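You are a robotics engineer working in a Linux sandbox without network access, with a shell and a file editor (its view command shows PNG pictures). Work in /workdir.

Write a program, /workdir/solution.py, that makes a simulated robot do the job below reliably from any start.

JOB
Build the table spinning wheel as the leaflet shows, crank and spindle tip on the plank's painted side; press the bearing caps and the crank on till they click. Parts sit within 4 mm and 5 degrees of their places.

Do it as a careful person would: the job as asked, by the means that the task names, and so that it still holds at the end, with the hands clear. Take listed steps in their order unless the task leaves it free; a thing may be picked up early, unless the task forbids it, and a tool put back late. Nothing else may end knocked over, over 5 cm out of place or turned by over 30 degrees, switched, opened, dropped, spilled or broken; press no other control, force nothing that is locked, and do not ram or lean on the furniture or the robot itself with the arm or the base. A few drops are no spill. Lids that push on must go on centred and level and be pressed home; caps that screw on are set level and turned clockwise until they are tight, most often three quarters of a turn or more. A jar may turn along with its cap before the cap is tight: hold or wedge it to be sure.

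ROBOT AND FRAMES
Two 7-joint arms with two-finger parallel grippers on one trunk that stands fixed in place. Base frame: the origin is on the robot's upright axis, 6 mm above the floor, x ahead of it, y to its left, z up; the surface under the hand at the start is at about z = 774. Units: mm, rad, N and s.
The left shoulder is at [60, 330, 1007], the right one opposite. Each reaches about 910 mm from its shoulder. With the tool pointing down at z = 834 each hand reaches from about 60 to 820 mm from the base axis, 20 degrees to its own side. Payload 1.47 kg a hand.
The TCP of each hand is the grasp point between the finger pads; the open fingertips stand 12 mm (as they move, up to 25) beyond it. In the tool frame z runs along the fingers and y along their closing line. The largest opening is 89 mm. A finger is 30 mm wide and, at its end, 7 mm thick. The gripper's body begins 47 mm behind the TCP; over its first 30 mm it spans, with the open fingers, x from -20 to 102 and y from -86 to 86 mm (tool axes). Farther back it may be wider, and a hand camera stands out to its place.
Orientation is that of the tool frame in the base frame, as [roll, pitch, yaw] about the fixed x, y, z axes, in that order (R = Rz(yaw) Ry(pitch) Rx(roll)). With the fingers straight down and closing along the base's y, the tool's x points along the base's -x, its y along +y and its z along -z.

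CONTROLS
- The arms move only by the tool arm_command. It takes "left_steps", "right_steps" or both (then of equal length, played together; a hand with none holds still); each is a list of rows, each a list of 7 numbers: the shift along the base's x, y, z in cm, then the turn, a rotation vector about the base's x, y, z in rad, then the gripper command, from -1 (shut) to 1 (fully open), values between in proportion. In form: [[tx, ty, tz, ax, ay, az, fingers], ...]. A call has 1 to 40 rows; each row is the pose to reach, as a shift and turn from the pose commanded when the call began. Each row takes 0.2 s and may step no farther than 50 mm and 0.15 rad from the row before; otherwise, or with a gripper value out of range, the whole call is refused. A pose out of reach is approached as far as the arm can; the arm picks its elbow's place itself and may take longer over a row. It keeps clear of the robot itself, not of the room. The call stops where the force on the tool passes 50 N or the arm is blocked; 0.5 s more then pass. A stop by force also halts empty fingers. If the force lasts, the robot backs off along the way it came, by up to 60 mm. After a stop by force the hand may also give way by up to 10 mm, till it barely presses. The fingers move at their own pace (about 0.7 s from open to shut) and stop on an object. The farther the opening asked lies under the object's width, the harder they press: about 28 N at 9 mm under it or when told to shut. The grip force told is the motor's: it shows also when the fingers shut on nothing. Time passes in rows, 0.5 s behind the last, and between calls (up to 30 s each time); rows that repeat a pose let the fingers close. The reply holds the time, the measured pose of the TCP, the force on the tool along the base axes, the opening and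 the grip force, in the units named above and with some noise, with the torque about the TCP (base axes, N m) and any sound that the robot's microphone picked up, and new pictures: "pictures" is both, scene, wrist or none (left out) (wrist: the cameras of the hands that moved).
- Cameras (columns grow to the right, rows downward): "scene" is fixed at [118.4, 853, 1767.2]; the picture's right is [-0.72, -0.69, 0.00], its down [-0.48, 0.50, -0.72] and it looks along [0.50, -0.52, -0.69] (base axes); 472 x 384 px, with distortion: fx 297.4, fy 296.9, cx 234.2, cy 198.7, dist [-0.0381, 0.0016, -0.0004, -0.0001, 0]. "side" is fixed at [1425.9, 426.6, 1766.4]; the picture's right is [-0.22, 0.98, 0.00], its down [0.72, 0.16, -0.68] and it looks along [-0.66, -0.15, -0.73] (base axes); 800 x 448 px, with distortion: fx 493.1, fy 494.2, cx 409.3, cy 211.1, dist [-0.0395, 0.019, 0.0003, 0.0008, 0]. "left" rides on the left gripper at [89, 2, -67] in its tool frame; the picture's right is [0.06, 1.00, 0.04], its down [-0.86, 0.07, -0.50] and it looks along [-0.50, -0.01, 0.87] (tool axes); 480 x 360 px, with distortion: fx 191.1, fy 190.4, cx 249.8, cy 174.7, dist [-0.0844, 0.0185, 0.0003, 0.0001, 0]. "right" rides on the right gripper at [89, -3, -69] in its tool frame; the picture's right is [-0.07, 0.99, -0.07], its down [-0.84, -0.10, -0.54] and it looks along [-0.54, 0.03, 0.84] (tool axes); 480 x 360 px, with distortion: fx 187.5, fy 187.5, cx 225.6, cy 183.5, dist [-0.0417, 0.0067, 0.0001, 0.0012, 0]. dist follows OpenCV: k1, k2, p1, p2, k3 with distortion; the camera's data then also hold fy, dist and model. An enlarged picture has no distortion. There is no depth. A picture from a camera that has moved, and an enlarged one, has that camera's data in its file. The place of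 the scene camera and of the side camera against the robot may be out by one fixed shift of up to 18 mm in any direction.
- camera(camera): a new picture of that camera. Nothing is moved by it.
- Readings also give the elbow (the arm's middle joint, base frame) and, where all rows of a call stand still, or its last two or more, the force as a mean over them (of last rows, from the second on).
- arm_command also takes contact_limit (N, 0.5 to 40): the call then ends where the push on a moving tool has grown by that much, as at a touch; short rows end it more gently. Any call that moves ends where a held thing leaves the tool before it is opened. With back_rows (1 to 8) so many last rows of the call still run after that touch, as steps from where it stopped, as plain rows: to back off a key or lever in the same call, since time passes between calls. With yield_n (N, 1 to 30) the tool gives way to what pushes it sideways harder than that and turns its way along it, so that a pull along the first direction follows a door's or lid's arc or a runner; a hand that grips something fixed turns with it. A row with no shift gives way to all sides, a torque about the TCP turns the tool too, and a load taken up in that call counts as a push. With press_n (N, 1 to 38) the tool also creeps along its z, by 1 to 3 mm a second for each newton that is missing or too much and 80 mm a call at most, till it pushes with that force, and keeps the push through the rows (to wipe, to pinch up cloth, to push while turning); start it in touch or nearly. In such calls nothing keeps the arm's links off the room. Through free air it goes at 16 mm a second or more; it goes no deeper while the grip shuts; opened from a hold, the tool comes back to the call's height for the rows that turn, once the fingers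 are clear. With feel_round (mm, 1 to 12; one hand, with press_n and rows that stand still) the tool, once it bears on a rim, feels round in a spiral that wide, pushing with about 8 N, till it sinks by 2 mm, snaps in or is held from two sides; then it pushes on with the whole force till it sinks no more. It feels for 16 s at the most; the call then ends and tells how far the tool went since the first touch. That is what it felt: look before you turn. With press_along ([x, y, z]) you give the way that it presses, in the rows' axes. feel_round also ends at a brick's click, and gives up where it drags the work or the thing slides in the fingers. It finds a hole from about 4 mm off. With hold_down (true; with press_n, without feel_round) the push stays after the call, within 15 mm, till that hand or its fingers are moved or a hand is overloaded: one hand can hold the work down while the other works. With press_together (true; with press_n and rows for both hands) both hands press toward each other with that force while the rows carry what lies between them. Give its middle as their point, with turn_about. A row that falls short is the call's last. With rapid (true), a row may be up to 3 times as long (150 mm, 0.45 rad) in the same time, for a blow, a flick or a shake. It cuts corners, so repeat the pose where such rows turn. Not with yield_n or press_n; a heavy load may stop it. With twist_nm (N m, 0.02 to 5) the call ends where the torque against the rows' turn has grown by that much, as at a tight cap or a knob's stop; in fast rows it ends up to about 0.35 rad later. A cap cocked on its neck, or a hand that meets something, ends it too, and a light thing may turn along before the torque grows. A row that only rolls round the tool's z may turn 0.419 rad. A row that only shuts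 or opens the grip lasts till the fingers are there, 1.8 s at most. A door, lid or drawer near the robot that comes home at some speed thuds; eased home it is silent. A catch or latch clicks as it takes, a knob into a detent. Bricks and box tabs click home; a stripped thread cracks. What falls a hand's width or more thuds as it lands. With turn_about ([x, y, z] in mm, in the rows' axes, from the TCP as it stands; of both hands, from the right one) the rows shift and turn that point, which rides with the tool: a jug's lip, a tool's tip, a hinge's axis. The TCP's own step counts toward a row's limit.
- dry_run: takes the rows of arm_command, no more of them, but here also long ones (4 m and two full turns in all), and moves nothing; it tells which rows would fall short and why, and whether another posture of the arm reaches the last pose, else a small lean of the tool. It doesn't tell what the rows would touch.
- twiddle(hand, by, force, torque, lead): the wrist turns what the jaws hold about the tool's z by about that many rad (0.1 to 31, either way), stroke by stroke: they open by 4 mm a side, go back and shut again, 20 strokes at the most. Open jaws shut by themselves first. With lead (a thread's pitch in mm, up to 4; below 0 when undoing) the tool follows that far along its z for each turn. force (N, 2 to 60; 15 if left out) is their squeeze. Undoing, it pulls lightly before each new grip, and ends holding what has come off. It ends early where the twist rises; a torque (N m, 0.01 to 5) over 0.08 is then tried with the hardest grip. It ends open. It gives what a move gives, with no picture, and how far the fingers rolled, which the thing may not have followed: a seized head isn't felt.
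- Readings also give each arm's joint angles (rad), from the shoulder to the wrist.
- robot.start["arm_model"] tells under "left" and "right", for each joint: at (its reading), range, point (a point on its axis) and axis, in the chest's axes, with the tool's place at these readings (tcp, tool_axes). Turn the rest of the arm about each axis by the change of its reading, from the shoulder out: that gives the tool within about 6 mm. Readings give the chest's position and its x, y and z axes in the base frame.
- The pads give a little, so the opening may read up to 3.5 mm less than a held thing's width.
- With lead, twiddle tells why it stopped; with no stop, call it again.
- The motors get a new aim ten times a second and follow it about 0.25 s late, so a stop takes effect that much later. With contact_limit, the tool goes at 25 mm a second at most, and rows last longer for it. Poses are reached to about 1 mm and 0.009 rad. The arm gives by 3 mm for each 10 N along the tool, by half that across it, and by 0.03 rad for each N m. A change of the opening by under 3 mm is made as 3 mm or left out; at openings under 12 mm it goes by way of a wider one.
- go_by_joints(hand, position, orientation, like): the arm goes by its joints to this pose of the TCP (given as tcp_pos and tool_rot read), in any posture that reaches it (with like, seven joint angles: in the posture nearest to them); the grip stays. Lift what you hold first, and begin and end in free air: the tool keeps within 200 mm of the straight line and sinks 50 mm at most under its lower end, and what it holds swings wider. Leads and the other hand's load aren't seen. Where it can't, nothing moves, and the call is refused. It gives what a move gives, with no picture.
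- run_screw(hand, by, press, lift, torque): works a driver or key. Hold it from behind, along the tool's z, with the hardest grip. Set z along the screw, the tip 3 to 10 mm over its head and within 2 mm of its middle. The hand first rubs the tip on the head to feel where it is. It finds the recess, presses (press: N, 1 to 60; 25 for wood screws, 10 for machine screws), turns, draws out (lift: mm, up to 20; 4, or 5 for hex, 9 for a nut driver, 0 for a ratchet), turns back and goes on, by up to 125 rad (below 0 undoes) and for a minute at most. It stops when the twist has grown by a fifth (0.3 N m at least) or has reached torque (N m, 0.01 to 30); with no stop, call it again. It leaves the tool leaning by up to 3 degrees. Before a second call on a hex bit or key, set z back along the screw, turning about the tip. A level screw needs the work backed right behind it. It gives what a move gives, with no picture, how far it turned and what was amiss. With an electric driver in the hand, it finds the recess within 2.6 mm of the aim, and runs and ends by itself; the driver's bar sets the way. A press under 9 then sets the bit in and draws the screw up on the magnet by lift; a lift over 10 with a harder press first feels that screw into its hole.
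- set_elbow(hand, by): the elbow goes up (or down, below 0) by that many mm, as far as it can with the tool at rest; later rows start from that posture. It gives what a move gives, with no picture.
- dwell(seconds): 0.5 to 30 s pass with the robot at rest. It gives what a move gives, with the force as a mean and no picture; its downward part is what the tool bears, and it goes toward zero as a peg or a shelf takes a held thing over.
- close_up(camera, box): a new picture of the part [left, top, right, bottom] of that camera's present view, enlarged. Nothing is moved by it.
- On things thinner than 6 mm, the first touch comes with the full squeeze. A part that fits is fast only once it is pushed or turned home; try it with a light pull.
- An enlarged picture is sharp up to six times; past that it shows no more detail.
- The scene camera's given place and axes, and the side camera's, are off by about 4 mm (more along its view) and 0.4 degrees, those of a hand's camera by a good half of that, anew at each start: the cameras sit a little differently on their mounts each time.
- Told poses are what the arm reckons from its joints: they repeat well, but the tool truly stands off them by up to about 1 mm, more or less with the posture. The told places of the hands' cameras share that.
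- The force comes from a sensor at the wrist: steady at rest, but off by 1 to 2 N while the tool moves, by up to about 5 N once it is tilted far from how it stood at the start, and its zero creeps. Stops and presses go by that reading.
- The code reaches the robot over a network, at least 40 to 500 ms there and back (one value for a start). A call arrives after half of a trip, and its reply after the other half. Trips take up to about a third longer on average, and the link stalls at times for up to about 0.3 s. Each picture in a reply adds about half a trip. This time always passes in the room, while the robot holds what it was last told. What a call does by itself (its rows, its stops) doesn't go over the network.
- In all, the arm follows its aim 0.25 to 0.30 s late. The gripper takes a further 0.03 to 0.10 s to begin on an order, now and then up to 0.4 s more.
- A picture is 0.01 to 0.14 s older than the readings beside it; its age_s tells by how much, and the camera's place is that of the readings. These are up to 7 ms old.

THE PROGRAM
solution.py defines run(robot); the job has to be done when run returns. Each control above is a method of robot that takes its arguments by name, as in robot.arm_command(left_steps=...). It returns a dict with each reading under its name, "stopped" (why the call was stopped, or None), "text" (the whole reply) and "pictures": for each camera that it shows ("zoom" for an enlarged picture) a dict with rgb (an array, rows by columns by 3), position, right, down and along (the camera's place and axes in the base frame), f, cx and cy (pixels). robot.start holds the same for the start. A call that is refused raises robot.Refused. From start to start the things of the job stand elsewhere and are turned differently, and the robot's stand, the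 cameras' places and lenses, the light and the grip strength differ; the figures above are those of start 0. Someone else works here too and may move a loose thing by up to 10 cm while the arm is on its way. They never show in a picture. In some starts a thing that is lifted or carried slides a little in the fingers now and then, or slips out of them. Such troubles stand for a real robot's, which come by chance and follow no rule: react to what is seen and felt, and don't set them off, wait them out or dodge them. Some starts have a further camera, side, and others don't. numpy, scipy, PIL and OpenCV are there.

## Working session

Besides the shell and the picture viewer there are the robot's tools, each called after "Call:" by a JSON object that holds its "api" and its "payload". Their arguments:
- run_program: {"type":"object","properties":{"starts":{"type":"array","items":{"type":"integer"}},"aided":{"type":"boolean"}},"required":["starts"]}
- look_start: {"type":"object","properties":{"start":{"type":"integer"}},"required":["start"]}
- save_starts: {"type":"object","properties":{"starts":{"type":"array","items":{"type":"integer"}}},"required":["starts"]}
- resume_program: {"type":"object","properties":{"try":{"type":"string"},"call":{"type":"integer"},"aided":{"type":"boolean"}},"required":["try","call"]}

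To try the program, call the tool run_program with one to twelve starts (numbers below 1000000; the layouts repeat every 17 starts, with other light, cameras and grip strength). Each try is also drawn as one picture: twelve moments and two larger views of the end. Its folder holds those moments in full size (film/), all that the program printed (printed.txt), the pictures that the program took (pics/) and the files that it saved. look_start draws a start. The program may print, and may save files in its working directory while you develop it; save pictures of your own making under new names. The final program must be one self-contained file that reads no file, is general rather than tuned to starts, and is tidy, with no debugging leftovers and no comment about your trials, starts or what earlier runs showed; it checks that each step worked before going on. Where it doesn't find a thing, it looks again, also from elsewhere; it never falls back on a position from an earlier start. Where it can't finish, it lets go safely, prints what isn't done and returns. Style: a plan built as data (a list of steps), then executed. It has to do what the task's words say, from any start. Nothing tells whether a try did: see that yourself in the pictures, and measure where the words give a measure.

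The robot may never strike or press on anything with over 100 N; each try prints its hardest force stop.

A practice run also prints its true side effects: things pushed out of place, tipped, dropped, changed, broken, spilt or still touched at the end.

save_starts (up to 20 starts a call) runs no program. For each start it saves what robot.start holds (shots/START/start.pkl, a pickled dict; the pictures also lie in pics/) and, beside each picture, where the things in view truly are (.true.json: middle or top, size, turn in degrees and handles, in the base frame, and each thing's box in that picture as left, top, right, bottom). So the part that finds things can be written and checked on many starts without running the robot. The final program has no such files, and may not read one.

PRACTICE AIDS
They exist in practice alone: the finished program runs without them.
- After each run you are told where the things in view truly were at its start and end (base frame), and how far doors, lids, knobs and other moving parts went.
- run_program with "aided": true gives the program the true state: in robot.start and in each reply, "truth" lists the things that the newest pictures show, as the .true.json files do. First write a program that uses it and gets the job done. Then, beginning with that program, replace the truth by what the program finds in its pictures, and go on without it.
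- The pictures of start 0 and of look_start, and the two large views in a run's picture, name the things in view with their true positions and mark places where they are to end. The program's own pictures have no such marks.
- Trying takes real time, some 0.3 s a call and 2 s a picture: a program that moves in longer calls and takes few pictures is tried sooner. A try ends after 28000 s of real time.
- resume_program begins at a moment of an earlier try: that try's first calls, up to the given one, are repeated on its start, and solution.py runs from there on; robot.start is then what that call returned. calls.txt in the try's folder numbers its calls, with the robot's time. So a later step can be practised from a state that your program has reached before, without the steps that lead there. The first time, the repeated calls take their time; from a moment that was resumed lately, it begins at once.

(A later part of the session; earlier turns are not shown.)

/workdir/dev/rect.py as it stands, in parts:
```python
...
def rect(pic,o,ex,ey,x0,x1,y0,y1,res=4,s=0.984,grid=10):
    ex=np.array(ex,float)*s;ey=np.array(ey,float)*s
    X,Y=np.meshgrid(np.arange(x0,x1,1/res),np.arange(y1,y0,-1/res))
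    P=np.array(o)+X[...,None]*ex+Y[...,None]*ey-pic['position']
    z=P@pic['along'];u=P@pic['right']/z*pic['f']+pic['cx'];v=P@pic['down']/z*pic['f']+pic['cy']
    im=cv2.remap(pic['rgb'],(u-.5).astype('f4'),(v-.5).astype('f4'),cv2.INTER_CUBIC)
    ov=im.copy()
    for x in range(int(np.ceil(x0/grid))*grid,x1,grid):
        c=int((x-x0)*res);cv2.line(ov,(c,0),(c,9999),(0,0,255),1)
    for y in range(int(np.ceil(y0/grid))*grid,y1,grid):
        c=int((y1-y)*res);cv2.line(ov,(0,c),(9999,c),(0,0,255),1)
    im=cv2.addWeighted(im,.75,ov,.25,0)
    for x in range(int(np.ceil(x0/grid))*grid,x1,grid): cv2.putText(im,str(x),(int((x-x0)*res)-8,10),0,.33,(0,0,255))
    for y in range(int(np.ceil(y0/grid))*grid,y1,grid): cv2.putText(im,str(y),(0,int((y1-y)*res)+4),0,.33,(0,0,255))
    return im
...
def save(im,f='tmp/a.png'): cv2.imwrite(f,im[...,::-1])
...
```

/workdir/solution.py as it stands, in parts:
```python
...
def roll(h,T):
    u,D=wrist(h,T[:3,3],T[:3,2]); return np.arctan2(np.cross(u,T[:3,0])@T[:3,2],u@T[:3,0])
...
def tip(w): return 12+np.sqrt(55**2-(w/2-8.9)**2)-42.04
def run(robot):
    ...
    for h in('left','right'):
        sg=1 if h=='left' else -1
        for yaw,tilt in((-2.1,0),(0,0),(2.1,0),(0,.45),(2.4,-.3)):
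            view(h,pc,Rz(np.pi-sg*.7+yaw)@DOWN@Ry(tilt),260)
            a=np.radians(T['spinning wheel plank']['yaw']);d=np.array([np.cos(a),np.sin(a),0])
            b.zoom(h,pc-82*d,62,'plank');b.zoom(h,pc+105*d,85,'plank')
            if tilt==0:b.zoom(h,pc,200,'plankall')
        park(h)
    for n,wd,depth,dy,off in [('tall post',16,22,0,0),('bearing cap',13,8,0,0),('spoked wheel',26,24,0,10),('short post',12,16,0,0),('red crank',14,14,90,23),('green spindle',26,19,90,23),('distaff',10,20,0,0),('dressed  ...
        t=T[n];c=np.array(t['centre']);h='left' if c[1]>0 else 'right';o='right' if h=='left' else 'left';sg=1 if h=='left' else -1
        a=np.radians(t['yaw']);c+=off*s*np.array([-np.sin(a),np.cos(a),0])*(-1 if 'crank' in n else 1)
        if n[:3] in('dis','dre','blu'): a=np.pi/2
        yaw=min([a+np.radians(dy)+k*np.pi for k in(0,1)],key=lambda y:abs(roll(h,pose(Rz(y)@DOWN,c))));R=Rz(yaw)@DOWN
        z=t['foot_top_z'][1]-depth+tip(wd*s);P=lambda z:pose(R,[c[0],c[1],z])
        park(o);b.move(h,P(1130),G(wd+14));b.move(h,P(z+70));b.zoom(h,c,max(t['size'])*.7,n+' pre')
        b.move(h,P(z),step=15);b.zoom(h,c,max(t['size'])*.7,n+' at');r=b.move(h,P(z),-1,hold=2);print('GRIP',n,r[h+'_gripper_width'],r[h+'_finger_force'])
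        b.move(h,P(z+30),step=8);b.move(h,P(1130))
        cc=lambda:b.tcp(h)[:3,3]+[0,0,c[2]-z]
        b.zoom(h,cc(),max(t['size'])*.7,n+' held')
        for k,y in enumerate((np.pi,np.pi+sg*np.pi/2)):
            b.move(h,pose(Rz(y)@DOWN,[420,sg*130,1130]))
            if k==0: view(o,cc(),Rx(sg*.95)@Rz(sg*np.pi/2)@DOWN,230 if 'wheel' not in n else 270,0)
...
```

View /workdir/tmp/a.png

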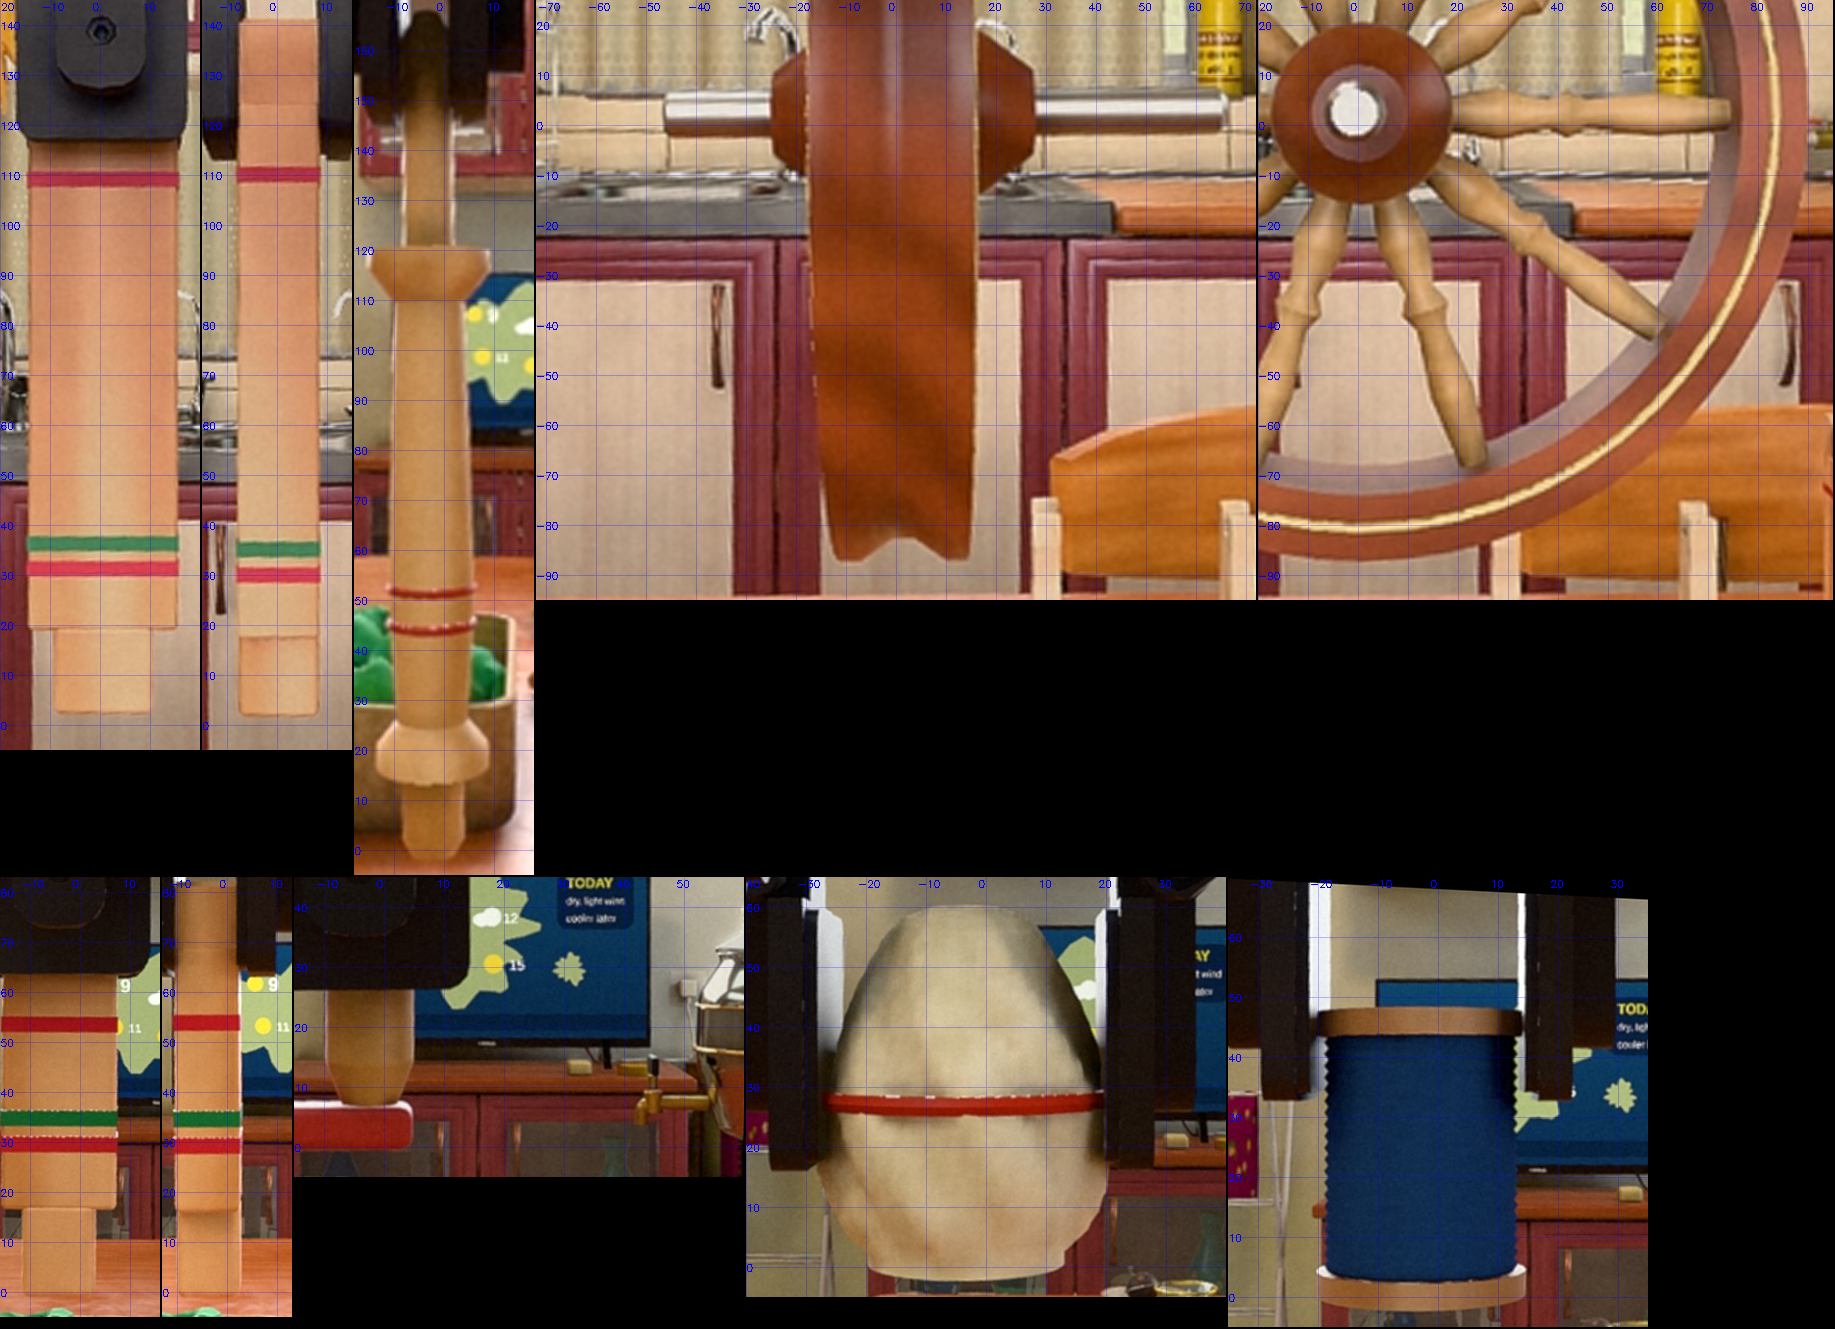

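```bash
cd /workdir; mkdir -p src; cat > src/a_geometry.py <<'EOF'
"""Builds the table spinning wheel with two arms, guided by the hand cameras.

Lengths are in mm, angles in rad, forces in N; a pose is a 4 x 4 matrix in the base frame.
"""
import heapq
import itertools
import re
from collections import namedtuple
from dataclasses import dataclass

import cv2
import numpy as np
from scipy.optimize import least_squares
from scipy.spatial import ConvexHull, cKDTree
from scipy.spatial.transform import Rotation

# ---------------------------------------------------------------------------- poses

X, Y, Z = np.eye(3)
PI = np.pi
norm = np.linalg.norm
inv = np.linalg.inv


def unit(v):
    v = np.asarray(v, float)
    return v / np.maximum(norm(v, axis=-1, keepdims=True), 1e-9)


def dot(a, b):
    return (a * b).sum(-1)


def rot(vector):
    return Rotation.from_rotvec(vector).as_matrix()


def rotvec(matrix):
    return Rotation.from_matrix(matrix[..., :3, :3]).as_rotvec()


def angle(a, b):
    return np.arccos(np.clip(dot(unit(a), unit(b)), -1, 1))


def swing(a, b):
    """The shortest rotation that takes direction a to direction b."""
    axis = np.cross(a, b)
    if norm(axis) < 1e-9:
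        axis = np.cross(a, X if abs(unit(a)[0]) < 0.9 else Y)
    return rot(unit(axis) * angle(a, b))


def pose(rotation=np.eye(3), position=(0, 0, 0)):
    result = np.eye(4)
    result[:3, :3], result[:3, 3] = rotation, position
    return result


def apply(frame, points):
    return np.asarray(points, float) @ frame[:3, :3].T + frame[:3, 3]


def shifted(frame, by):
    result = frame.copy()
    result[..., :3, 3] += by
    return result


def turned(frame, rotation, about):
    return pose(rotation, about - rotation @ about) @ frame


def circle(count):
    turn = np.arange(count) * 2 * PI / count
    return np.stack([np.cos(turn), np.sin(turn), 0 * turn], 1)


def grid(*axes):
    return np.stack(np.meshgrid(*axes, indexing="ij"), -1).reshape(-1, len(axes)).astype(float)


EOF
cat > src/b_shapes.py <<'EOF'
# ---------------------------------------------------------------------------- shapes

COLOURS = ("wood", "brown", "red", "green", "blue", "white", "brass")


class Shape:
    """A rigid thing: convex solids, with the edges and colours that a camera sees of them."""

    def __init__(self, scale=1.0, spacing=2.0):
        self.scale, self.spacing = scale, spacing
        self.solids = []
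        self.planes, self.first_plane = np.zeros((0, 4), np.float32), []
        self.corners = np.zeros((0, 3))
        self.lines = np.zeros((0, 9))   # point, tangent, way to the brighter side if known
        self.flanks = np.zeros((0, 6))  # point on a lathe axis, radius, the profile's direction
        self.skin = np.zeros((0, 4))    # point, colour

    @property
    def middle(self):
        return (self.corners.min(0) + self.corners.max(0)) / 2

    @property
    def radius(self):
        return norm(self.corners - self.middle, axis=1).max()

    def between(self, a, b, spacing=None):
        a, b = np.asarray(a, float), np.asarray(b, float)
        count = max(1, round(norm(b - a) / (spacing or self.spacing)))
        return a + np.multiply.outer((np.arange(count) + 0.5) / count, b - a)

    def solid(self, corners):
        corners = np.asarray(corners, float) * self.scale
        planes = ConvexHull(corners).equations
        planes = planes[np.unique(planes.round(4), axis=0, return_index=True)[1]]
        self.solids.append((corners, planes))
        self.first_plane.append(len(self.planes))
        self.planes = np.vstack([self.planes, planes]).astype(np.float32)
        self.corners = np.vstack([self.corners, corners])

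    def paint(self, points, colour):
        if colour:
            rows = np.column_stack([points * self.scale, np.full(len(points), COLOURS.index(colour))])
            self.skin = np.vstack([self.skin, rows])

    def mark(self, points, tangent, bright):
        rows = np.hstack(np.broadcast_arrays(points * self.scale, tangent, bright))
        self.lines = np.vstack([self.lines, rows])

    def line(self, a, b, bright=0 * Z):
        self.mark(self.between(a, b), unit(np.subtract(b, a)), bright)

    def ring(self, r, z, at=(0, 0), bright_out=0, bright_up=0):
        out = circle(max(10, round(2 * PI * r / self.spacing)))
        self.mark(out * r + [*at, z], np.cross(Z, out), out * bright_out + Z * bright_up)

    def rectangle(self, half_x, half_y, z, at=(0, 0), bright_out=0, bright_up=0):
        half = np.array([half_x, half_y, 0])
        for out in circle(4):
            middle, along = out * half + [*at, z], np.cross(Z, out) * half
            self.line(middle - along, middle + along, out * bright_out + Z * bright_up)

    def box(self, xs, ys, zs, colour=None):
        spans = xs, ys, zs
        self.solid(grid(*spans))
        for face in range(3):
            axes = [span if k == face else self.between(*span, 2 * self.spacing) for k, span in enumerate(spans)]
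            self.paint(grid(*axes), colour)

    def outline(self, half_profile, half_y):
        """The edges of a profile (x, z) that is mirrored in x and drawn out along y."""
        profile = half_profile + [(-x, z) for x, z in reversed(half_profile)]
        for (x0, z0), (x1, z1) in zip(profile, profile[1:] + profile[:1]):
            self.line((x0, -half_y, z0), (x0, half_y, z0))
            for y in (-half_y, half_y):
                self.line((x0, y, z0), (x1, y, z1))

    def lathe(self, profile, colour=None, rings=(), at=(0, 0)):
        """A body turned about z from its profile (r, z); rings are the profile's sharp corners."""
        for a, b in zip(profile, profile[1:]):
            self.solid(np.vstack([circle(12) * r + [*at, z] for r, z in (a, b)]))
            way = unit(np.subtract(b, a))
            rows = [[*np.array([*at, z, r]) * self.scale, *way] for r, z in self.between(a, b)]
            self.flanks = np.vstack([self.flanks, rows])
            for r, z in self.between(a, b, 2 * self.spacing):
                self.paint(circle(max(6, round(PI * r / self.spacing))) * r + [*at, z], colour)
        for index in rings:
            self.ring(*profile[index], at)

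    def edges(self, eye):
        """The fixed edges and the outlines of the turned bodies, as seen from eye."""
        base, (r, dr, dz) = self.flanks[:, :3], self.flanks[:, 3:].T
        to_eye = eye - base
        cosine = (r + dr / dz * to_eye[:, 2]) / np.maximum(norm(to_eye[:, :2], axis=1), 1e-6)
        rows = [self.lines]
        for side in (-1, 1):
            turn = np.arctan2(to_eye[:, 1], to_eye[:, 0]) + side * np.arccos(np.clip(cosine, -1, 1))
            out = np.stack([np.cos(turn), np.sin(turn), 0 * turn], 1)
            flank = np.hstack([base + out * r[:, None], out * dr[:, None] + np.outer(dz, Z), 0 * out])
            rows.append(flank[abs(cosine) < 0.97])
        return np.vstack(rows)

    def hides(self, points, eye, grown=-0.25):
        """Which of the points have a solid between them and the eye."""
        if not self.solids or not len(points):
            return np.zeros(len(points), bool)
        normals, offsets = self.planes[:, :3], self.planes[:, 3] - np.float32(grown)
        start = points.astype(np.float32) @ normals.T + offsets
        change = (normals @ eye.astype(np.float32) + offsets) - start
        crossing = -start / np.where(abs(change) < 1e-6, np.float32(1e-6), change)
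        enter = np.maximum.reduceat(np.where(change <= -1e-6, crossing, 0), self.first_plane, axis=1)
        leave = np.minimum.reduceat(np.where(change > -1e-6, crossing, 1), self.first_plane, axis=1)
        return (enter < leave).any(1)


TALL_SOCKETS = (-85, 36), (-85, -36)
SHORT_SOCKETS = (152, 26), (152, -26)
DISTAFF_HOLE = 62, 50
PEG = 62, -50
PLANK_SIZE = 380, 156, 26
BOARD_SIZE = 220, 280, 22
TENON = 16


def plank_shape(scale):
    """Origin in the middle of the top face; the painted side, by the peg, is toward -y."""
    shape = Shape(scale)
    length, width, height = PLANK_SIZE
    shape.box((-length / 2, length / 2), (-width / 2, width / 2), (-height, 0))
    for sockets, half_x, half_y in ((TALL_SOCKETS, 11, 9.5), (SHORT_SOCKETS, 8.5, 7.5)):
        for at in sockets:
            shape.rectangle(half_x, half_y, 0, at, bright_out=1)
            shape.rectangle(half_x + 3, half_y + 3, 0, at, bright_out=-1)
    shape.ring(7.5, 0, DISTAFF_HOLE, bright_out=1)
    shape.ring(10.5, 0, DISTAFF_HOLE, bright_out=-1)
    shape.lathe([(3.5, 0), (3.5, 37), (2, 40)], at=PEG)
    return shape


def board_shape(scale):
    shape = Shape(scale, 6)
    length, width, height = BOARD_SIZE
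    shape.box((-length / 2, length / 2), (-width / 2, width / 2), (-height, 0))
    shape.outline([(length / 2, -height), (length / 2, 0)], width / 2)
    return shape


def post_shape(scale, half_x, half_y, half_tenon, half_slot, slot, top):
    shape = Shape(scale)
    ys = -half_y, half_y
    shape.box((-half_tenon, half_tenon), ys, (0, TENON), "wood")
    shape.box((-half_x, half_x), ys, (TENON, slot), "wood")
    for side in (-1, 1):
        shape.box((side * half_slot, side * half_x), ys, (slot, top), "wood")
    shape.outline([(half_tenon, 0), (half_tenon, TENON), (half_x, TENON), (half_x, top - 0.3),
                   (half_slot + 2, top), (half_slot, top - 3), (half_slot, slot)], half_y)
    for z, colour in ((28, "red"), (33, "green"), (slot - 15, "red")):
        shape.skin = shape.skin[abs(shape.skin[:, 2] - z * scale) > 2]
        shape.paint(grid(shape.between(-half_x, half_x), ys, [z]), colour)
        shape.paint(grid((-half_x, half_x), shape.between(*ys), [z]), colour)
        for side in (-1, 1):
            shape.rectangle(half_x + 0.15, half_y + 0.15, z + 1.4 * side, bright_up=side)
    return shape


def tall_post_shape(scale):
    return post_shape(scale, 15, 8, 9.5, 5.7, 122, 138)


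def short_post_shape(scale):
    return post_shape(scale, 11, 6, 7, 3.7, 67, 79)


def wheel_shape(scale):
    """Origin in the hub, z toward the long end of the axle."""
    shape = Shape(scale, 4)
    out = circle(24)
    for a, b in zip(out, np.roll(out, 1, 0)):
        shape.solid([way * r + Z * z for way in (a, b) for r in (74.7, 88) for z in (-12, 12)])
    shape.paint(circle(60) * 88, "brown")
    for z in (-12, 12):
        shape.paint(circle(60) * 77 + Z * z, "brown")
        shape.ring(88, z)
        shape.ring(74, z)
        shape.ring(80.5, z, bright_out=1)
        shape.ring(82.5, z, bright_out=-1)
    shape.spacing = 2
    shape.lathe([(9, -26), (20, -10), (20, 10), (9, 26)], "brown", rings=(0, 3))
    shape.lathe([(3.5, -47), (4.5, -45.5), (4.5, -26)], rings=(0,))
    shape.lathe([(4.5, 26), (4.5, 66.5), (3.5, 68)], rings=(2,))
    return shape


def cap_shape(scale):
    shape = Shape(scale, 1.5)
    shape.box((-19, 19), (-8, 8), (10, 14), "brass")
    for side in (-1, 1):
        shape.box((side * 15.7, side * 19), (-8, 8), (0, 10), "brass")
    shape.outline([(15.7, 10), (15.7, 0), (19, 0), (19, 14)], 8)
    shape.lathe([(6.5, 14), (6.5, 23.5), (5, 25)], "brass", rings=(0, 2))
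    return shape


def crank_shape(scale):
    """Origin in the mouth of the bore, z into the bore, x toward the handle."""
    shape = Shape(scale, 1.5)
    shape.lathe([(11.5, 0), (11.5, 19)], "red", rings=(0, 1))
    shape.box((10, 49.5), (-6, 6), (0, 7), "red")
    for z in (0.3, 6.7):
        shape.line((49.5, -5, z), (49.5, 5, z))
        for y in (-6, 6):
            shape.line((11, y, z), (48, y, z))
    shape.lathe([(4.5, 7), (7, 13), (7, 36), (4, 40)], "wood", rings=(0, 2, 3), at=(42, 0))
    return shape


def spindle_shape(scale):
    """Origin in the whorl, z toward the tip."""
    shape = Shape(scale)
    shape.lathe([(2, -40), (3, -38), (3, -19)], rings=(0,))
    shape.lathe([(6, -19), (13, -12), (13, -4), (10, 0), (13, 4), (13, 12), (6, 19)], "green", rings=(0, 1, 5, 6))
    shape.lathe([(3, 19), (3, 42)])
    shape.lathe([(3.5, 42), (6.3, 46), (7.7, 54), (6.3, 63), (3.2, 72)], "white", rings=(0, 4))
    shape.lathe([(3, 72), (3, 76), (1.7, 86)], rings=(2,))
    return shape


def distaff_shape(scale):
    shape = Shape(scale)
    shape.lathe([(4, 0), (6, 3), (6, TENON)], "wood", rings=(0,))
    shape.lathe([(11, TENON), (11, 20), (7, 26), (8.3, 48), (7, 110), (12, 116), (12, 120)], "wood", rings=(0, 1, 5, 6))
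    shape.lathe([(5, 120), (5, 161), (2, 165)], "wood", rings=(0, 2))
    for z in (45, 52):
        shape.paint(circle(24) * 8.8 + Z * z, "red")
        for side in (-1, 1):
            shape.ring(8.6, z + 0.9 * side, bright_up=side)
    return shape


def cone_shape(scale):
    shape = Shape(scale)
    shape.lathe([(15.5, 0), (21.5, 9), (23, 18), (22, 27), (19, 40), (13, 53), (9, 58)], "white", rings=(0,))
    shape.paint(circle(60) * 23 + Z * 27, "red")
    for side in (-1, 1):
        shape.ring(22.6, 27 + 1.3 * side, bright_up=side)
        shape.ring(6, 29 + 29 * side, bright_out=1)
    return shape


def bobbin_shape(scale):
    shape = Shape(scale)
    shape.lathe([(15.7, 4), (15.7, 42)], "blue", rings=(0, 1))
    for z, end in ((0, 0), (42, 46)):
        shape.lathe([(17, z), (17, z + 4)], "wood", rings=(0, 1))
        shape.paint(circle(24) * 11 + Z * end, "wood")
        shape.ring(5, end, bright_out=1)
    return shape


EOF
cat > src/c_vision.py <<'EOF'
# ---------------------------------------------------------------------------- seeing

DIRECTIONS = 12
Fit = namedtuple("Fit", "pose support seen information")


def camera_pose(picture):
    axes = np.column_stack([picture["right"], picture["down"], picture["along"]])
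    return pose(rot(rotvec(axes)), picture["position"])


def ramp(value, low, high):
    return np.clip((value - low) / (high - low), 0, 1)


def colour_likeness(rgb):
    """For each of COLOURS, how well each pixel agrees with it (0 to 1)."""
    hue, saturation, value = cv2.split(cv2.cvtColor(rgb, cv2.COLOR_RGB2HSV))

    def band(low, high, soft):
        off = abs((hue - (low + high) / 2 + 180) % 360 - 180) - (high - low) / 2
        return ramp(off, soft, 0)

    lit = ramp(value, 0.06, 0.14)
    return [lit * like for like in (
        band(22, 46, 8) * ramp(saturation, 0.05, 0.15),
        band(5, 30, 10) * ramp(saturation, 0.2, 0.45),
        band(-25, 12, 10) * ramp(saturation, 0.35, 0.55),
        band(75, 185, 25) * ramp(saturation, 0.1, 0.25),
        band(200, 255, 20) * ramp(saturation, 0.2, 0.35),
        ramp(saturation, 0.6, 0.4) * ramp(value, 0.15, 0.35),
        band(39, 60, 8) * ramp(saturation, 0.35, 0.55))]


class View:
    """An enlarged picture of a hand camera, with the camera's corrected pose."""

    def __init__(self, picture, correction):
        self.told = camera_pose(picture)
        self.pose = self.told @ correction
        self.f = picture["f"]
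        self.centre = np.array([picture["cx"], picture["cy"]]) - 0.5
        self.rgb = np.asarray(picture["rgb"], np.float32) / 255
        self.size = np.array(self.rgb.shape[1::-1])
        self.lab = cv2.GaussianBlur(cv2.cvtColor(self.rgb, cv2.COLOR_RGB2Lab), (0, 0), 0.8)
        self.cached_cues = {}

    @property
    def eye(self):
        return self.pose[:3, 3]

    def local(self, points):
        return (points - self.eye) @ self.pose[:3, :3]

    def project(self, points):
        local = self.local(points)
        return local[..., :2] / np.maximum(local[..., 2:], 1) * self.f + self.centre

    def pixel_size(self, points):
        return np.maximum(self.local(points)[..., 2], 1) / self.f

    def frames(self, points):
        pixels = self.project(points)
        return ((pixels > 2) & (pixels < self.size - 3)).all(-1)

    def on_level(self, pixels, z):
        rays = np.column_stack([(pixels - self.centre) / self.f, np.ones(len(pixels))]) @ self.pose[:3, :3].T
        return self.eye + rays * ((z - self.eye[2]) / np.minimum(rays[:, 2:], -1e-3))

    def unhidden(self, points, blockers):
        keep = self.frames(points)
        for shape, frame in blockers:
            back = inv(frame)
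            local, eye = apply(back, points), apply(back, self.eye)
            rays = unit(local - eye)
            near = keep & (norm(np.cross(rays, shape.middle - eye), axis=1) < shape.radius + 1)
            keep[near] = ~shape.hides(local[near], eye)
        return keep

    def edges(self, shape, frame, blockers, most=None):
        """The visible edge points, their normals in the picture, and which way along them is brighter."""
        rows = thinned(shape.edges(apply(inv(frame), self.eye)), most)
        rows = rows[self.unhidden(apply(frame, rows[:, :3]), [(shape, frame), *blockers])]
        points = apply(frame, rows[:, :3])
        pixels = self.project(points)
        along = self.project(points + rows[:, 3:6] @ frame[:3, :3].T) - pixels
        normals = unit(along)[:, ::-1] * [1, -1]
        bright = np.sign(dot(self.project(points + rows[:, 6:] @ frame[:3, :3].T) - pixels, normals))
        keep = norm(along, axis=1) * self.pixel_size(points) > 0.25
        return points[keep], normals[keep], bright[keep]

    def skin(self, shape, frame, blockers, most=None):
        rows = thinned(shape.skin, most)
        points = apply(frame, rows[:, :3])
        keep = self.unhidden(points, [(shape, frame), *blockers])
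        return points[keep], rows[keep, 3].astype(int)

    def match(self, points, normals, bright, reach):
        """How far along its normal (mm) each point's edge shows, and how clearly (0 to 1)."""
        size = self.pixel_size(points)
        width = np.maximum(reach / size, 1.2)[:, None]
        half = int(min(np.median(width) * 1.5, 30)) + 3
        offsets = np.arange(-half, half + 1.0)
        line = self.project(points)[:, None] + normals[:, None] * offsets[:, None]
        aside = (normals[:, ::-1] * [1, -1])[:, None]
        profile = sum(cv2.remap(self.lab, (line + aside * k).astype(np.float32), None, cv2.INTER_LINEAR,
                                borderMode=cv2.BORDER_REPLICATE) for k in (-2, -0.7, 0.7, 2)) / 4
        change = profile[:, 2:] - profile[:, :-2]
        strength = norm(change, axis=2)
        before, here, after = strength[:, :-2], strength[:, 1:-1], strength[:, 2:]
        peak = (here >= before) & (here > after) & (change[:, 1:-1, 0] * bright[:, None] >= 0)
        where = offsets[2:-2] + 0.5 * (before - after) / np.minimum(before - 2 * here + after, -1e-6) * peak
        clarity = peak * here ** 2 / (here ** 2 + 3.5 ** 2) * (abs(where) < 1.5 * width)
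        best = np.arange(len(points)), (clarity * here ** 0.3 * np.exp(-(where / width) ** 2)).argmax(1)
        return where[best] * size, clarity[best]

    def cues(self, shrink):
        """Maps of the shrunk picture: an edge in each direction, then the likeness to each colour."""
        if shrink not in self.cached_cues:
            rgb = cv2.resize(self.rgb, None, fx=1 / shrink, fy=1 / shrink, interpolation=cv2.INTER_AREA)
            lab = cv2.GaussianBlur(cv2.cvtColor(rgb, cv2.COLOR_RGB2Lab), (0, 0), 0.6)
            gx, gy = (cv2.Scharr(lab, -1, *order) / 16 for order in ((1, 0), (0, 1)))
            xx, xy, yy = dot(gx, gx), dot(gx, gy), dot(gy, gy)
            total = xx + yy + 1e-6
            maps = []
            for c, s, _ in circle(2 * DIRECTIONS)[:DIRECTIONS]:
                share = (xx * c * c + 2 * xy * c * s + yy * s * s) / total
                edge = cv2.dilate(share ** 6 * total / (total + 5.0 ** 2), np.ones((2, 2)))
                maps.append(cv2.blur(edge, (2, 2), anchor=(0, 0)))
            maps = np.pad(np.array(maps + colour_likeness(rgb)), ((0, 0), (1, 1), (1, 1)))
            self.cached_cues[shrink] = (maps * 255).astype(np.uint8)
        return self.cached_cues[shrink]

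    def likeness(self, shape, frame, shifts, step, blockers):
        """How well the picture agrees with the shape at each shift of its pose (0 to 1)."""
        shrink = max(1.0, round(2 * 0.6 * step / self.pixel_size(apply(frame, shape.middle))) / 2)
        cues = self.cues(shrink)
        moves = (shifts @ self.pose[:3, :3]).astype(np.float32)
        centre = ((self.centre + 0.5) / shrink + 1).astype(np.float32)

        def mean_cue(points, channels):
            if len(points) < 6:
                return np.zeros(len(shifts))
            local = self.local(points).astype(np.float32)
            gain = np.float32(self.f / shrink) / np.maximum(local[:, 2:] + moves[:, 2], 1)
            u, v = (np.clip((local[:, k, None] + moves[:, k]) * gain + centre[k], 0, cues.shape[2 - k] - 1)
                    .astype(np.int32) for k in (0, 1))
            index = (channels.astype(np.int32)[:, None] * cues.shape[1] + v) * cues.shape[2] + u
            return cues.take(index).sum(0, dtype=np.int32) / (255 * (len(points) + 2))

        points, normals, _ = self.edges(shape, frame, blockers, 200)
        directions = np.rint(np.arctan2(normals[:, 1], normals[:, 0]) * DIRECTIONS / PI) % DIRECTIONS
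        spots, colours = self.skin(shape, frame, blockers, 80)
        return mean_cue(points, directions) * (0.3 + 0.7 * mean_cue(spots, DIRECTIONS + colours))


def thinned(rows, most):
    if most is None or len(rows) <= most:
        return rows
    return rows[(np.arange(most) * 0.6180339887 % 1 * len(rows)).astype(int)]


def fit(shape, start, sights, slack, axes=np.eye(3), pivot=None, reaches=(3, 2, 1.2, 0.8, 0.6)):
    """Moves a pose till the shape's edges lie on those of the pictures.

    sights are pairs of a view and what may hide the shape in it. slack is how far the start may
    be off: three shifts along the axes, then three turns round them at the pivot.
    """
    pivot = shape.middle if pivot is None else pivot
    frame = start.copy()
    whiten = np.kron(np.eye(2), axes.T) / np.asarray(slack, float)[:, None]
    for reach in reaches:
        centre = apply(frame, pivot)
        rows = []
        for view, blockers in sights:
            points, normals, bright = view.edges(shape, frame, blockers)
            if len(points):
                slopes = (view.project(points) - view.centre) / view.f
                push = np.column_stack([normals, -dot(normals, slopes)]) @ view.pose[:3, :3].T
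                rows.append(np.column_stack([push, np.cross(points - centre, push), view.pixel_size(points),
                                             *view.match(points, normals, bright, reach)]))
        if not rows:
            return Fit(start, 0.0, 0, np.zeros((6, 6)))
        rows = np.vstack(rows)
        jacobian, (size, gap, clarity) = rows[:, :6], rows[:, 6:].T
        drift = whiten @ np.r_[centre - apply(start, pivot), rotvec(frame @ inv(start))]
        move = np.zeros(6)
        for tolerance in (1.5, 0.8, 0.5, 0.4):
            miss = (gap - jacobian @ move) / (tolerance * np.maximum(reach, 1.5 * size))
            weighted = jacobian.T * (clarity / (1 + miss ** 2) ** 2 / (0.5 ** 2 + size ** 2))
            move = np.linalg.solve(weighted @ jacobian + whiten.T @ whiten, weighted @ gap - whiten.T @ drift)
        frame = shifted(turned(frame, rot(move[3:]), centre), move[:3])
    support = np.mean(clarity * (abs(gap - jacobian @ move) < np.maximum(0.5, size)))
    return Fit(frame, support, len(rows), weighted @ jacobian)


EOF
cat > dev/lib.py <<'EOF'
import glob,pickle,sys,time
sys.path.insert(0,'/workdir/dev')
exec(compile(''.join(open(f).read() for f in sorted(glob.glob('/workdir/src/*.py'))),'/workdir/tmp/all.py','exec'))
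open('/workdir/tmp/all.py','w').write(''.join(open(f).read() for f in sorted(glob.glob('/workdir/src/*.py'))))
from rect import hcat,vcat,save,rect
np.set_printoptions(precision=2,suppress=True,linewidth=200)
def draw(view,items,blockers=(),k=1.0):
    im=cv2.resize((view.rgb*255).astype('u1'),None,fx=k,fy=k,interpolation=cv2.INTER_CUBIC if k>=1 else cv2.INTER_AREA)
    for sh,T in items:
        for u in (view.project(view.edges(sh,T,blockers)[0])+.5)*k-.5:
            cv2.circle(im,tuple(int(round(x*16)) for x in u),10,(0,255,255),-1,cv2.LINE_AA,4)
    return im
def yawof(T): return np.degrees(np.arctan2(T[1,0],T[0,0]))
def truepose(t,s):
    n=t['name'];R=rot(Z*np.radians(t['yaw']));c=np.array(t['centre']);f=t['foot_top_z'][0]
    if 'plank' in n: return pose(R,[c[0],c[1],f+26*s])
    if 'board' in n: return pose(R,[c[0],c[1],f+22*s])
    if n=='spoked wheel': return pose(R@rot(X*PI/2),c+R@Y*10.5*s)
    if n=='green spindle': return pose(R@rot(X*PI/2),c+R@Y*23*s)
    if 'crank' in n: return pose(R@rot(-Z*PI/2),np.array([c[0],c[1],f])+R@Y*19*s)
    return pose(R,[c[0],c[1],f])
EOF
cat > tmp/m.py <<'EOF'
exec(open('dev/lib.py').read())
D=pickle.load(open('runs/007_start2/log.pkl','rb'));L=D['log'];s=.953
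T0=truepose(D['start']['truth'][0],s);sh=plank_shape(s)
G=[list(g) for k,g in itertools.groupby([l for l in L if l['tag'].startswith('plank')],key=lambda l:l['tcp'][l['cam']].tobytes())]
res=[];obs=[]
for g in G:
    V=[View(l['pic'],np.eye(4)) for l in g]
    f=fit(sh,T0,[(v,[]) for v in V[:2]],[10,10,10,.02,.02,.05],reaches=(5,4,3,2,1,.6,.6))
    o=''
    if len(V)>2: f2=fit(sh,f.pose,[(V[2],[])],[10,10,.01,1e-5,1e-5,1e-5],axes=V[2].pose[:3,:3]);o=(f2.pose-f.pose)[:3,3]@V[2].pose[:3,:3],V[2].f,V[0].f
    print(g[0]['cam'],f.pose[:3,3],np.degrees(rotvec(f.pose)),round(f.support,2),f.seen,V[0].eye-V[1].eye,o)
    obs.append((g[0]['cam'],V[0].told,f))
    for v in V[:2]:
        p,n,b=v.edges(sh,f.pose,[]);gap,c=v.match(p,n,b,1.0)
        loc=apply(inv(f.pose),p)/s
        push=np.column_stack([n,-dot(n,(v.project(p)-v.centre)/v.f)])@v.pose[:3,:3].T@f.pose[:3,:3]
        res.append(np.column_stack([loc,push,gap/s,c]))
R=np.vstack(res);R=R[R[:,7]>.5]
def rob(A,b): return least_squares(lambda x:A@x-b,np.zeros(A.shape[1]),loss='cauchy',f_scale=.1).x
for at,hx,hy in[(TALL_SOCKETS[0],11,9.5),(TALL_SOCKETS[1],11,9.5),(SHORT_SOCKETS[0],8.5,7.5),(SHORT_SOCKETS[1],8.5,7.5)]:
    d=R[:,:2]-at
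    for e in(0,3):
        mx=(abs(abs(d[:,0])-hx-e)<.01)&(abs(d[:,1])<hy+e);my=(abs(abs(d[:,1])-hy-e)<.01)&(abs(d[:,0])<hx+e);m=mx|my
        A=np.column_stack([R[:,3:6],R[:,3]*np.sign(d[:,0])*mx,R[:,4]*np.sign(d[:,1])*my])
        print(at,e,rob(A[m],R[m,6])+[*at,0,hx+e,hy+e])
for at,r in[(DISTAFF_HOLE,7.5),(DISTAFF_HOLE,10.5),(PEG,3.5)]:
    d=R[:,:2]-at;m=abs(norm(d,axis=1)-r)<.01
    A=np.column_stack([R[:,3:5],R[:,5]*(r>4),dot(R[:,3:5],unit(d))]);print(at,rob(A[m],R[m,6])+[*at,0,r])
pickle.dump([(h,C,tuple(f)) for h,C,f in obs],open('tmp/obs.pkl','wb'))
EOF
python3 tmp/m.py
```

```text
left [466.57  -4.43 805.06] [-0.09  0.03 -2.26] 0.73 437 [ 0.1  0.2 -0.4] (array([-0.09, -0.15, -0.  ]), 219.9, 583.1)
left [454.73  -1.43 804.61] [ 0.47 -0.09 -2.39] 0.62 431 [0.2 0.1 0. ] (array([ 0.21,  0.11, -0.  ]), 219.9, 829.7)
left [458.5  -13.24 804.36] [-0.27  0.04 -2.17] 0.73 437 [-0.2  0.1  0. ] (array([-0.04, -0.17, -0.  ]), 219.9, 746.5)
left [458.4   -3.66 802.52] [ 0.29 -0.02 -2.18] 0.64 415 [-0.1  0.   0. ] 
left [461.31 -15.41 806.77] [-0.3   0.15 -2.28] 0.78 437 [ 0.1 -0.1  0.1] 
right [457.47  -7.67 815.18] [-0.03  0.12 -2.29] 0.75 433 [0.  0.3 0. ] (array([ 0.32, -0.03, -0.  ]), 214.6, 751.7)
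right [462.38  -8.09 815.25] [-0.17 -0.45 -2.05] 0.7 437 [-0.2  0.1 -0.1] (array([-0.13,  0.1 , -0.  ]), 214.6, 809.8)
right [460.49  -3.64 815.36] [ 0.23  0.21 -2.18] 0.71 437 [-0.2 -0.1 -0.1] (array([ 0.14, -0.31, -0.  ]), 214.6, 581.7)
right [461.69  -8.91 815.22] [ 0.1  -0.31 -2.31] 0.67 433 [0. 0. 0.] 
right [458.3   -3.71 815.27] [ 0.03  0.32 -2.15] 0.73 437 [-0.1  0.   0. ] 
(-85, 36) 0 [-84.98  36.14   0.08  11.68   9.52]
(-85, 36) 3 [-84.98  36.39  -0.03  14.05  12.06]
(-85, -36) 0 [-85.   -36.2   -0.05  11.69   9.59]
(-85, -36) 3 [-85.01 -36.19  -0.14  14.06  12.07]
(152, 26) 0 [151.98  26.14   0.12   8.53   7.48]
(152, 26) 3 [152.03  26.21  -0.07  11.06  10.05]
(152, -26) 0 [152.1  -26.15  -0.14   8.49   7.52]
(152, -26) 3 [152.08 -26.12  -0.21  11.06  10.09]
(62, 50) [61.55 50.36 -0.07  7.47]
(62, 50) [61.44 50.39 -0.12  9.91]
(62, -50) [ 61.5  -50.36   0.     3.9 ]
```

```bash
cd /workdir; python3 - <<'EOF'
s=open('src/b_shapes.py').read()
for a,b in [('(152, 26), (152, -26)','(150, 26), (150, -26)'),('62, 50','60, 50'),('62, -50','60, -50'),('TALL_SOCKETS, 11, 9.5','TALL_SOCKETS, 11.5, 9.5'),('half_x + 3, half_y + 3','half_x + 2.5, half_y + 2.5'),('ring(10.5, 0','ring(10, 0'),('(3.5, 0), (3.5, 37)','(4, 0), (4, 37)'),('15, 8, 9.5, 5.7','15, 8, 10, 5.7')]:
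    assert a in s; s=s.replace(a,b)
open('src/b_shapes.py','w').write(s)
EOF
python3 tmp/m.py | tail -11; cat > tmp/m2.py <<'EOF'
exec(open('dev/lib.py').read())
obs=pickle.load(open('tmp/obs.pkl','rb'));s0=.953
def res(x,show=False):
    P=pose(rot(Z*x[3]),x[:3]);o=[]
    for h,C,f in obs:
        c=x[5:11] if h=='left' else x[11:17]
        M=inv(C)@f[0];M[:3,3]*=x[4]/s0
        Q=C@pose(rot(c[3:]),c[:3])@M
        e=np.r_[Q[:3,3]-P[:3,3],rotvec(Q@inv(P))]
        if show: print(h,e[:3],np.degrees(e[3:]),np.sqrt(np.diag(inv(f[3])))*[1,1,1,57,57,57])
        o.append(e/[.4,.4,.4,.002,.002,.001])
    return np.r_[np.concatenate(o),x[5:]/([4,4,8,.006,.006,.006]*2)]
r=least_squares(res,np.r_[461,-7,812,0,s0,np.zeros(12)],x_scale='jac');x=r.x
res(x,True);print(x[:3],np.degrees(x[3]),x[4]*380,x[5:8],np.degrees(x[8:11]),x[11:14],np.degrees(x[14:]));print(np.sqrt(np.diag(inv(r.jac.T@r.jac))))
pickle.dump(x,open('tmp/cal2.pkl','wb'))
D=pickle.load(open('runs/007_start2/log.pkl','rb'));print(D['start']['truth'][0])
EOF
python3 tmp/m2.py
```

```text
(-85, 36) 0 [-85.    35.95  -0.08  11.     9.64]
(-85, 36) 3 [-85.02  35.12  -0.03  13.93  12.5 ]
(-85, -36) 0 [-85.   -36.03  -0.05  11.13   9.59]
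(-85, -36) 3 [-85.   -35.01  -0.03  13.94  12.5 ]
(150, 26) 0 [149.99  25.95   0.07   8.49   7.45]
(150, 26) 3 [150.   26.    0.   11.5  10.5]
(150, -26) 0 [150.05 -26.01   0.03   8.47   7.48]
(150, -26) 3 [150.  -26.    0.   11.5  10.5]
(60, 50) [60.03 49.98  0.11  7.43]
(60, 50) [60.  50.   0.  10.5]
(60, -50) [ 60.09 -50.45   0.     2.52]
left [-0.29 -0.13 -0.02] [ 0.13  0.05 -0.  ] [0.11 0.07 0.33 0.18 0.11 0.03]
left [-0.35  0.13 -0.2 ] [0.1  0.13 0.  ] [0.09 0.07 0.13 0.14 0.1  0.04]
left [ 0.07  0.07 -0.03] [ 0.17  0.07 -0.  ] [0.09 0.08 0.13 0.15 0.09 0.05]
left [0.17 0.54 0.27] [ 0.1   0.09 -0.  ] [0.12 0.07 0.16 0.21 0.13 0.03]
left [ 0.37  0.04 -0.09] [0.12 0.07 0.  ] [0.08 0.14 0.13 0.11 0.07 0.07]
right [-0.14 -0.23  0.13] [-0.01  0.02 -0.  ] [0.09 0.08 0.11 0.14 0.09 0.04]
right [-0.08 -0.12  0.07] [0.13 0.07 0.04] [0.08 0.07 0.11 0.15 0.09 0.04]
right [ 0.1  -0.07 -0.05] [0.1  0.02 0.02] [0.08 0.06 0.25 0.17 0.09 0.03]
right [ 0.03 -0.03  0.2 ] [ 0.02  0.07 -0.04] [0.1  0.06 0.16 0.21 0.11 0.03]
right [ 0.12 -0.2  -0.28] [ 0.04 -0.04 -0.01] [0.17 0.06 0.24 0.14 0.07 0.03]
[460.98  -6.35 812.4 ] -2.2406951913976267 360.0301774856627 [-0.59 -0.95 -6.51] [0.17 0.14 0.05] [-2.12 -1.53  6.14] [-0.13 -0.17 -0.08]
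[0.14 0.13 0.59 0.   0.02 0.38 0.65 5.67 0.   0.   0.   0.35 0.64 5.4  0.   0.   0.  ]
{'name': 'spinning wheel plank', 'centre': [461.0, -7.0, 819.0], 'size': [362.0, 149.0, 63.0], 'yaw': -2.0, 'tilt': 0, 'foot_top_z': [788.0, 851.0]}
```

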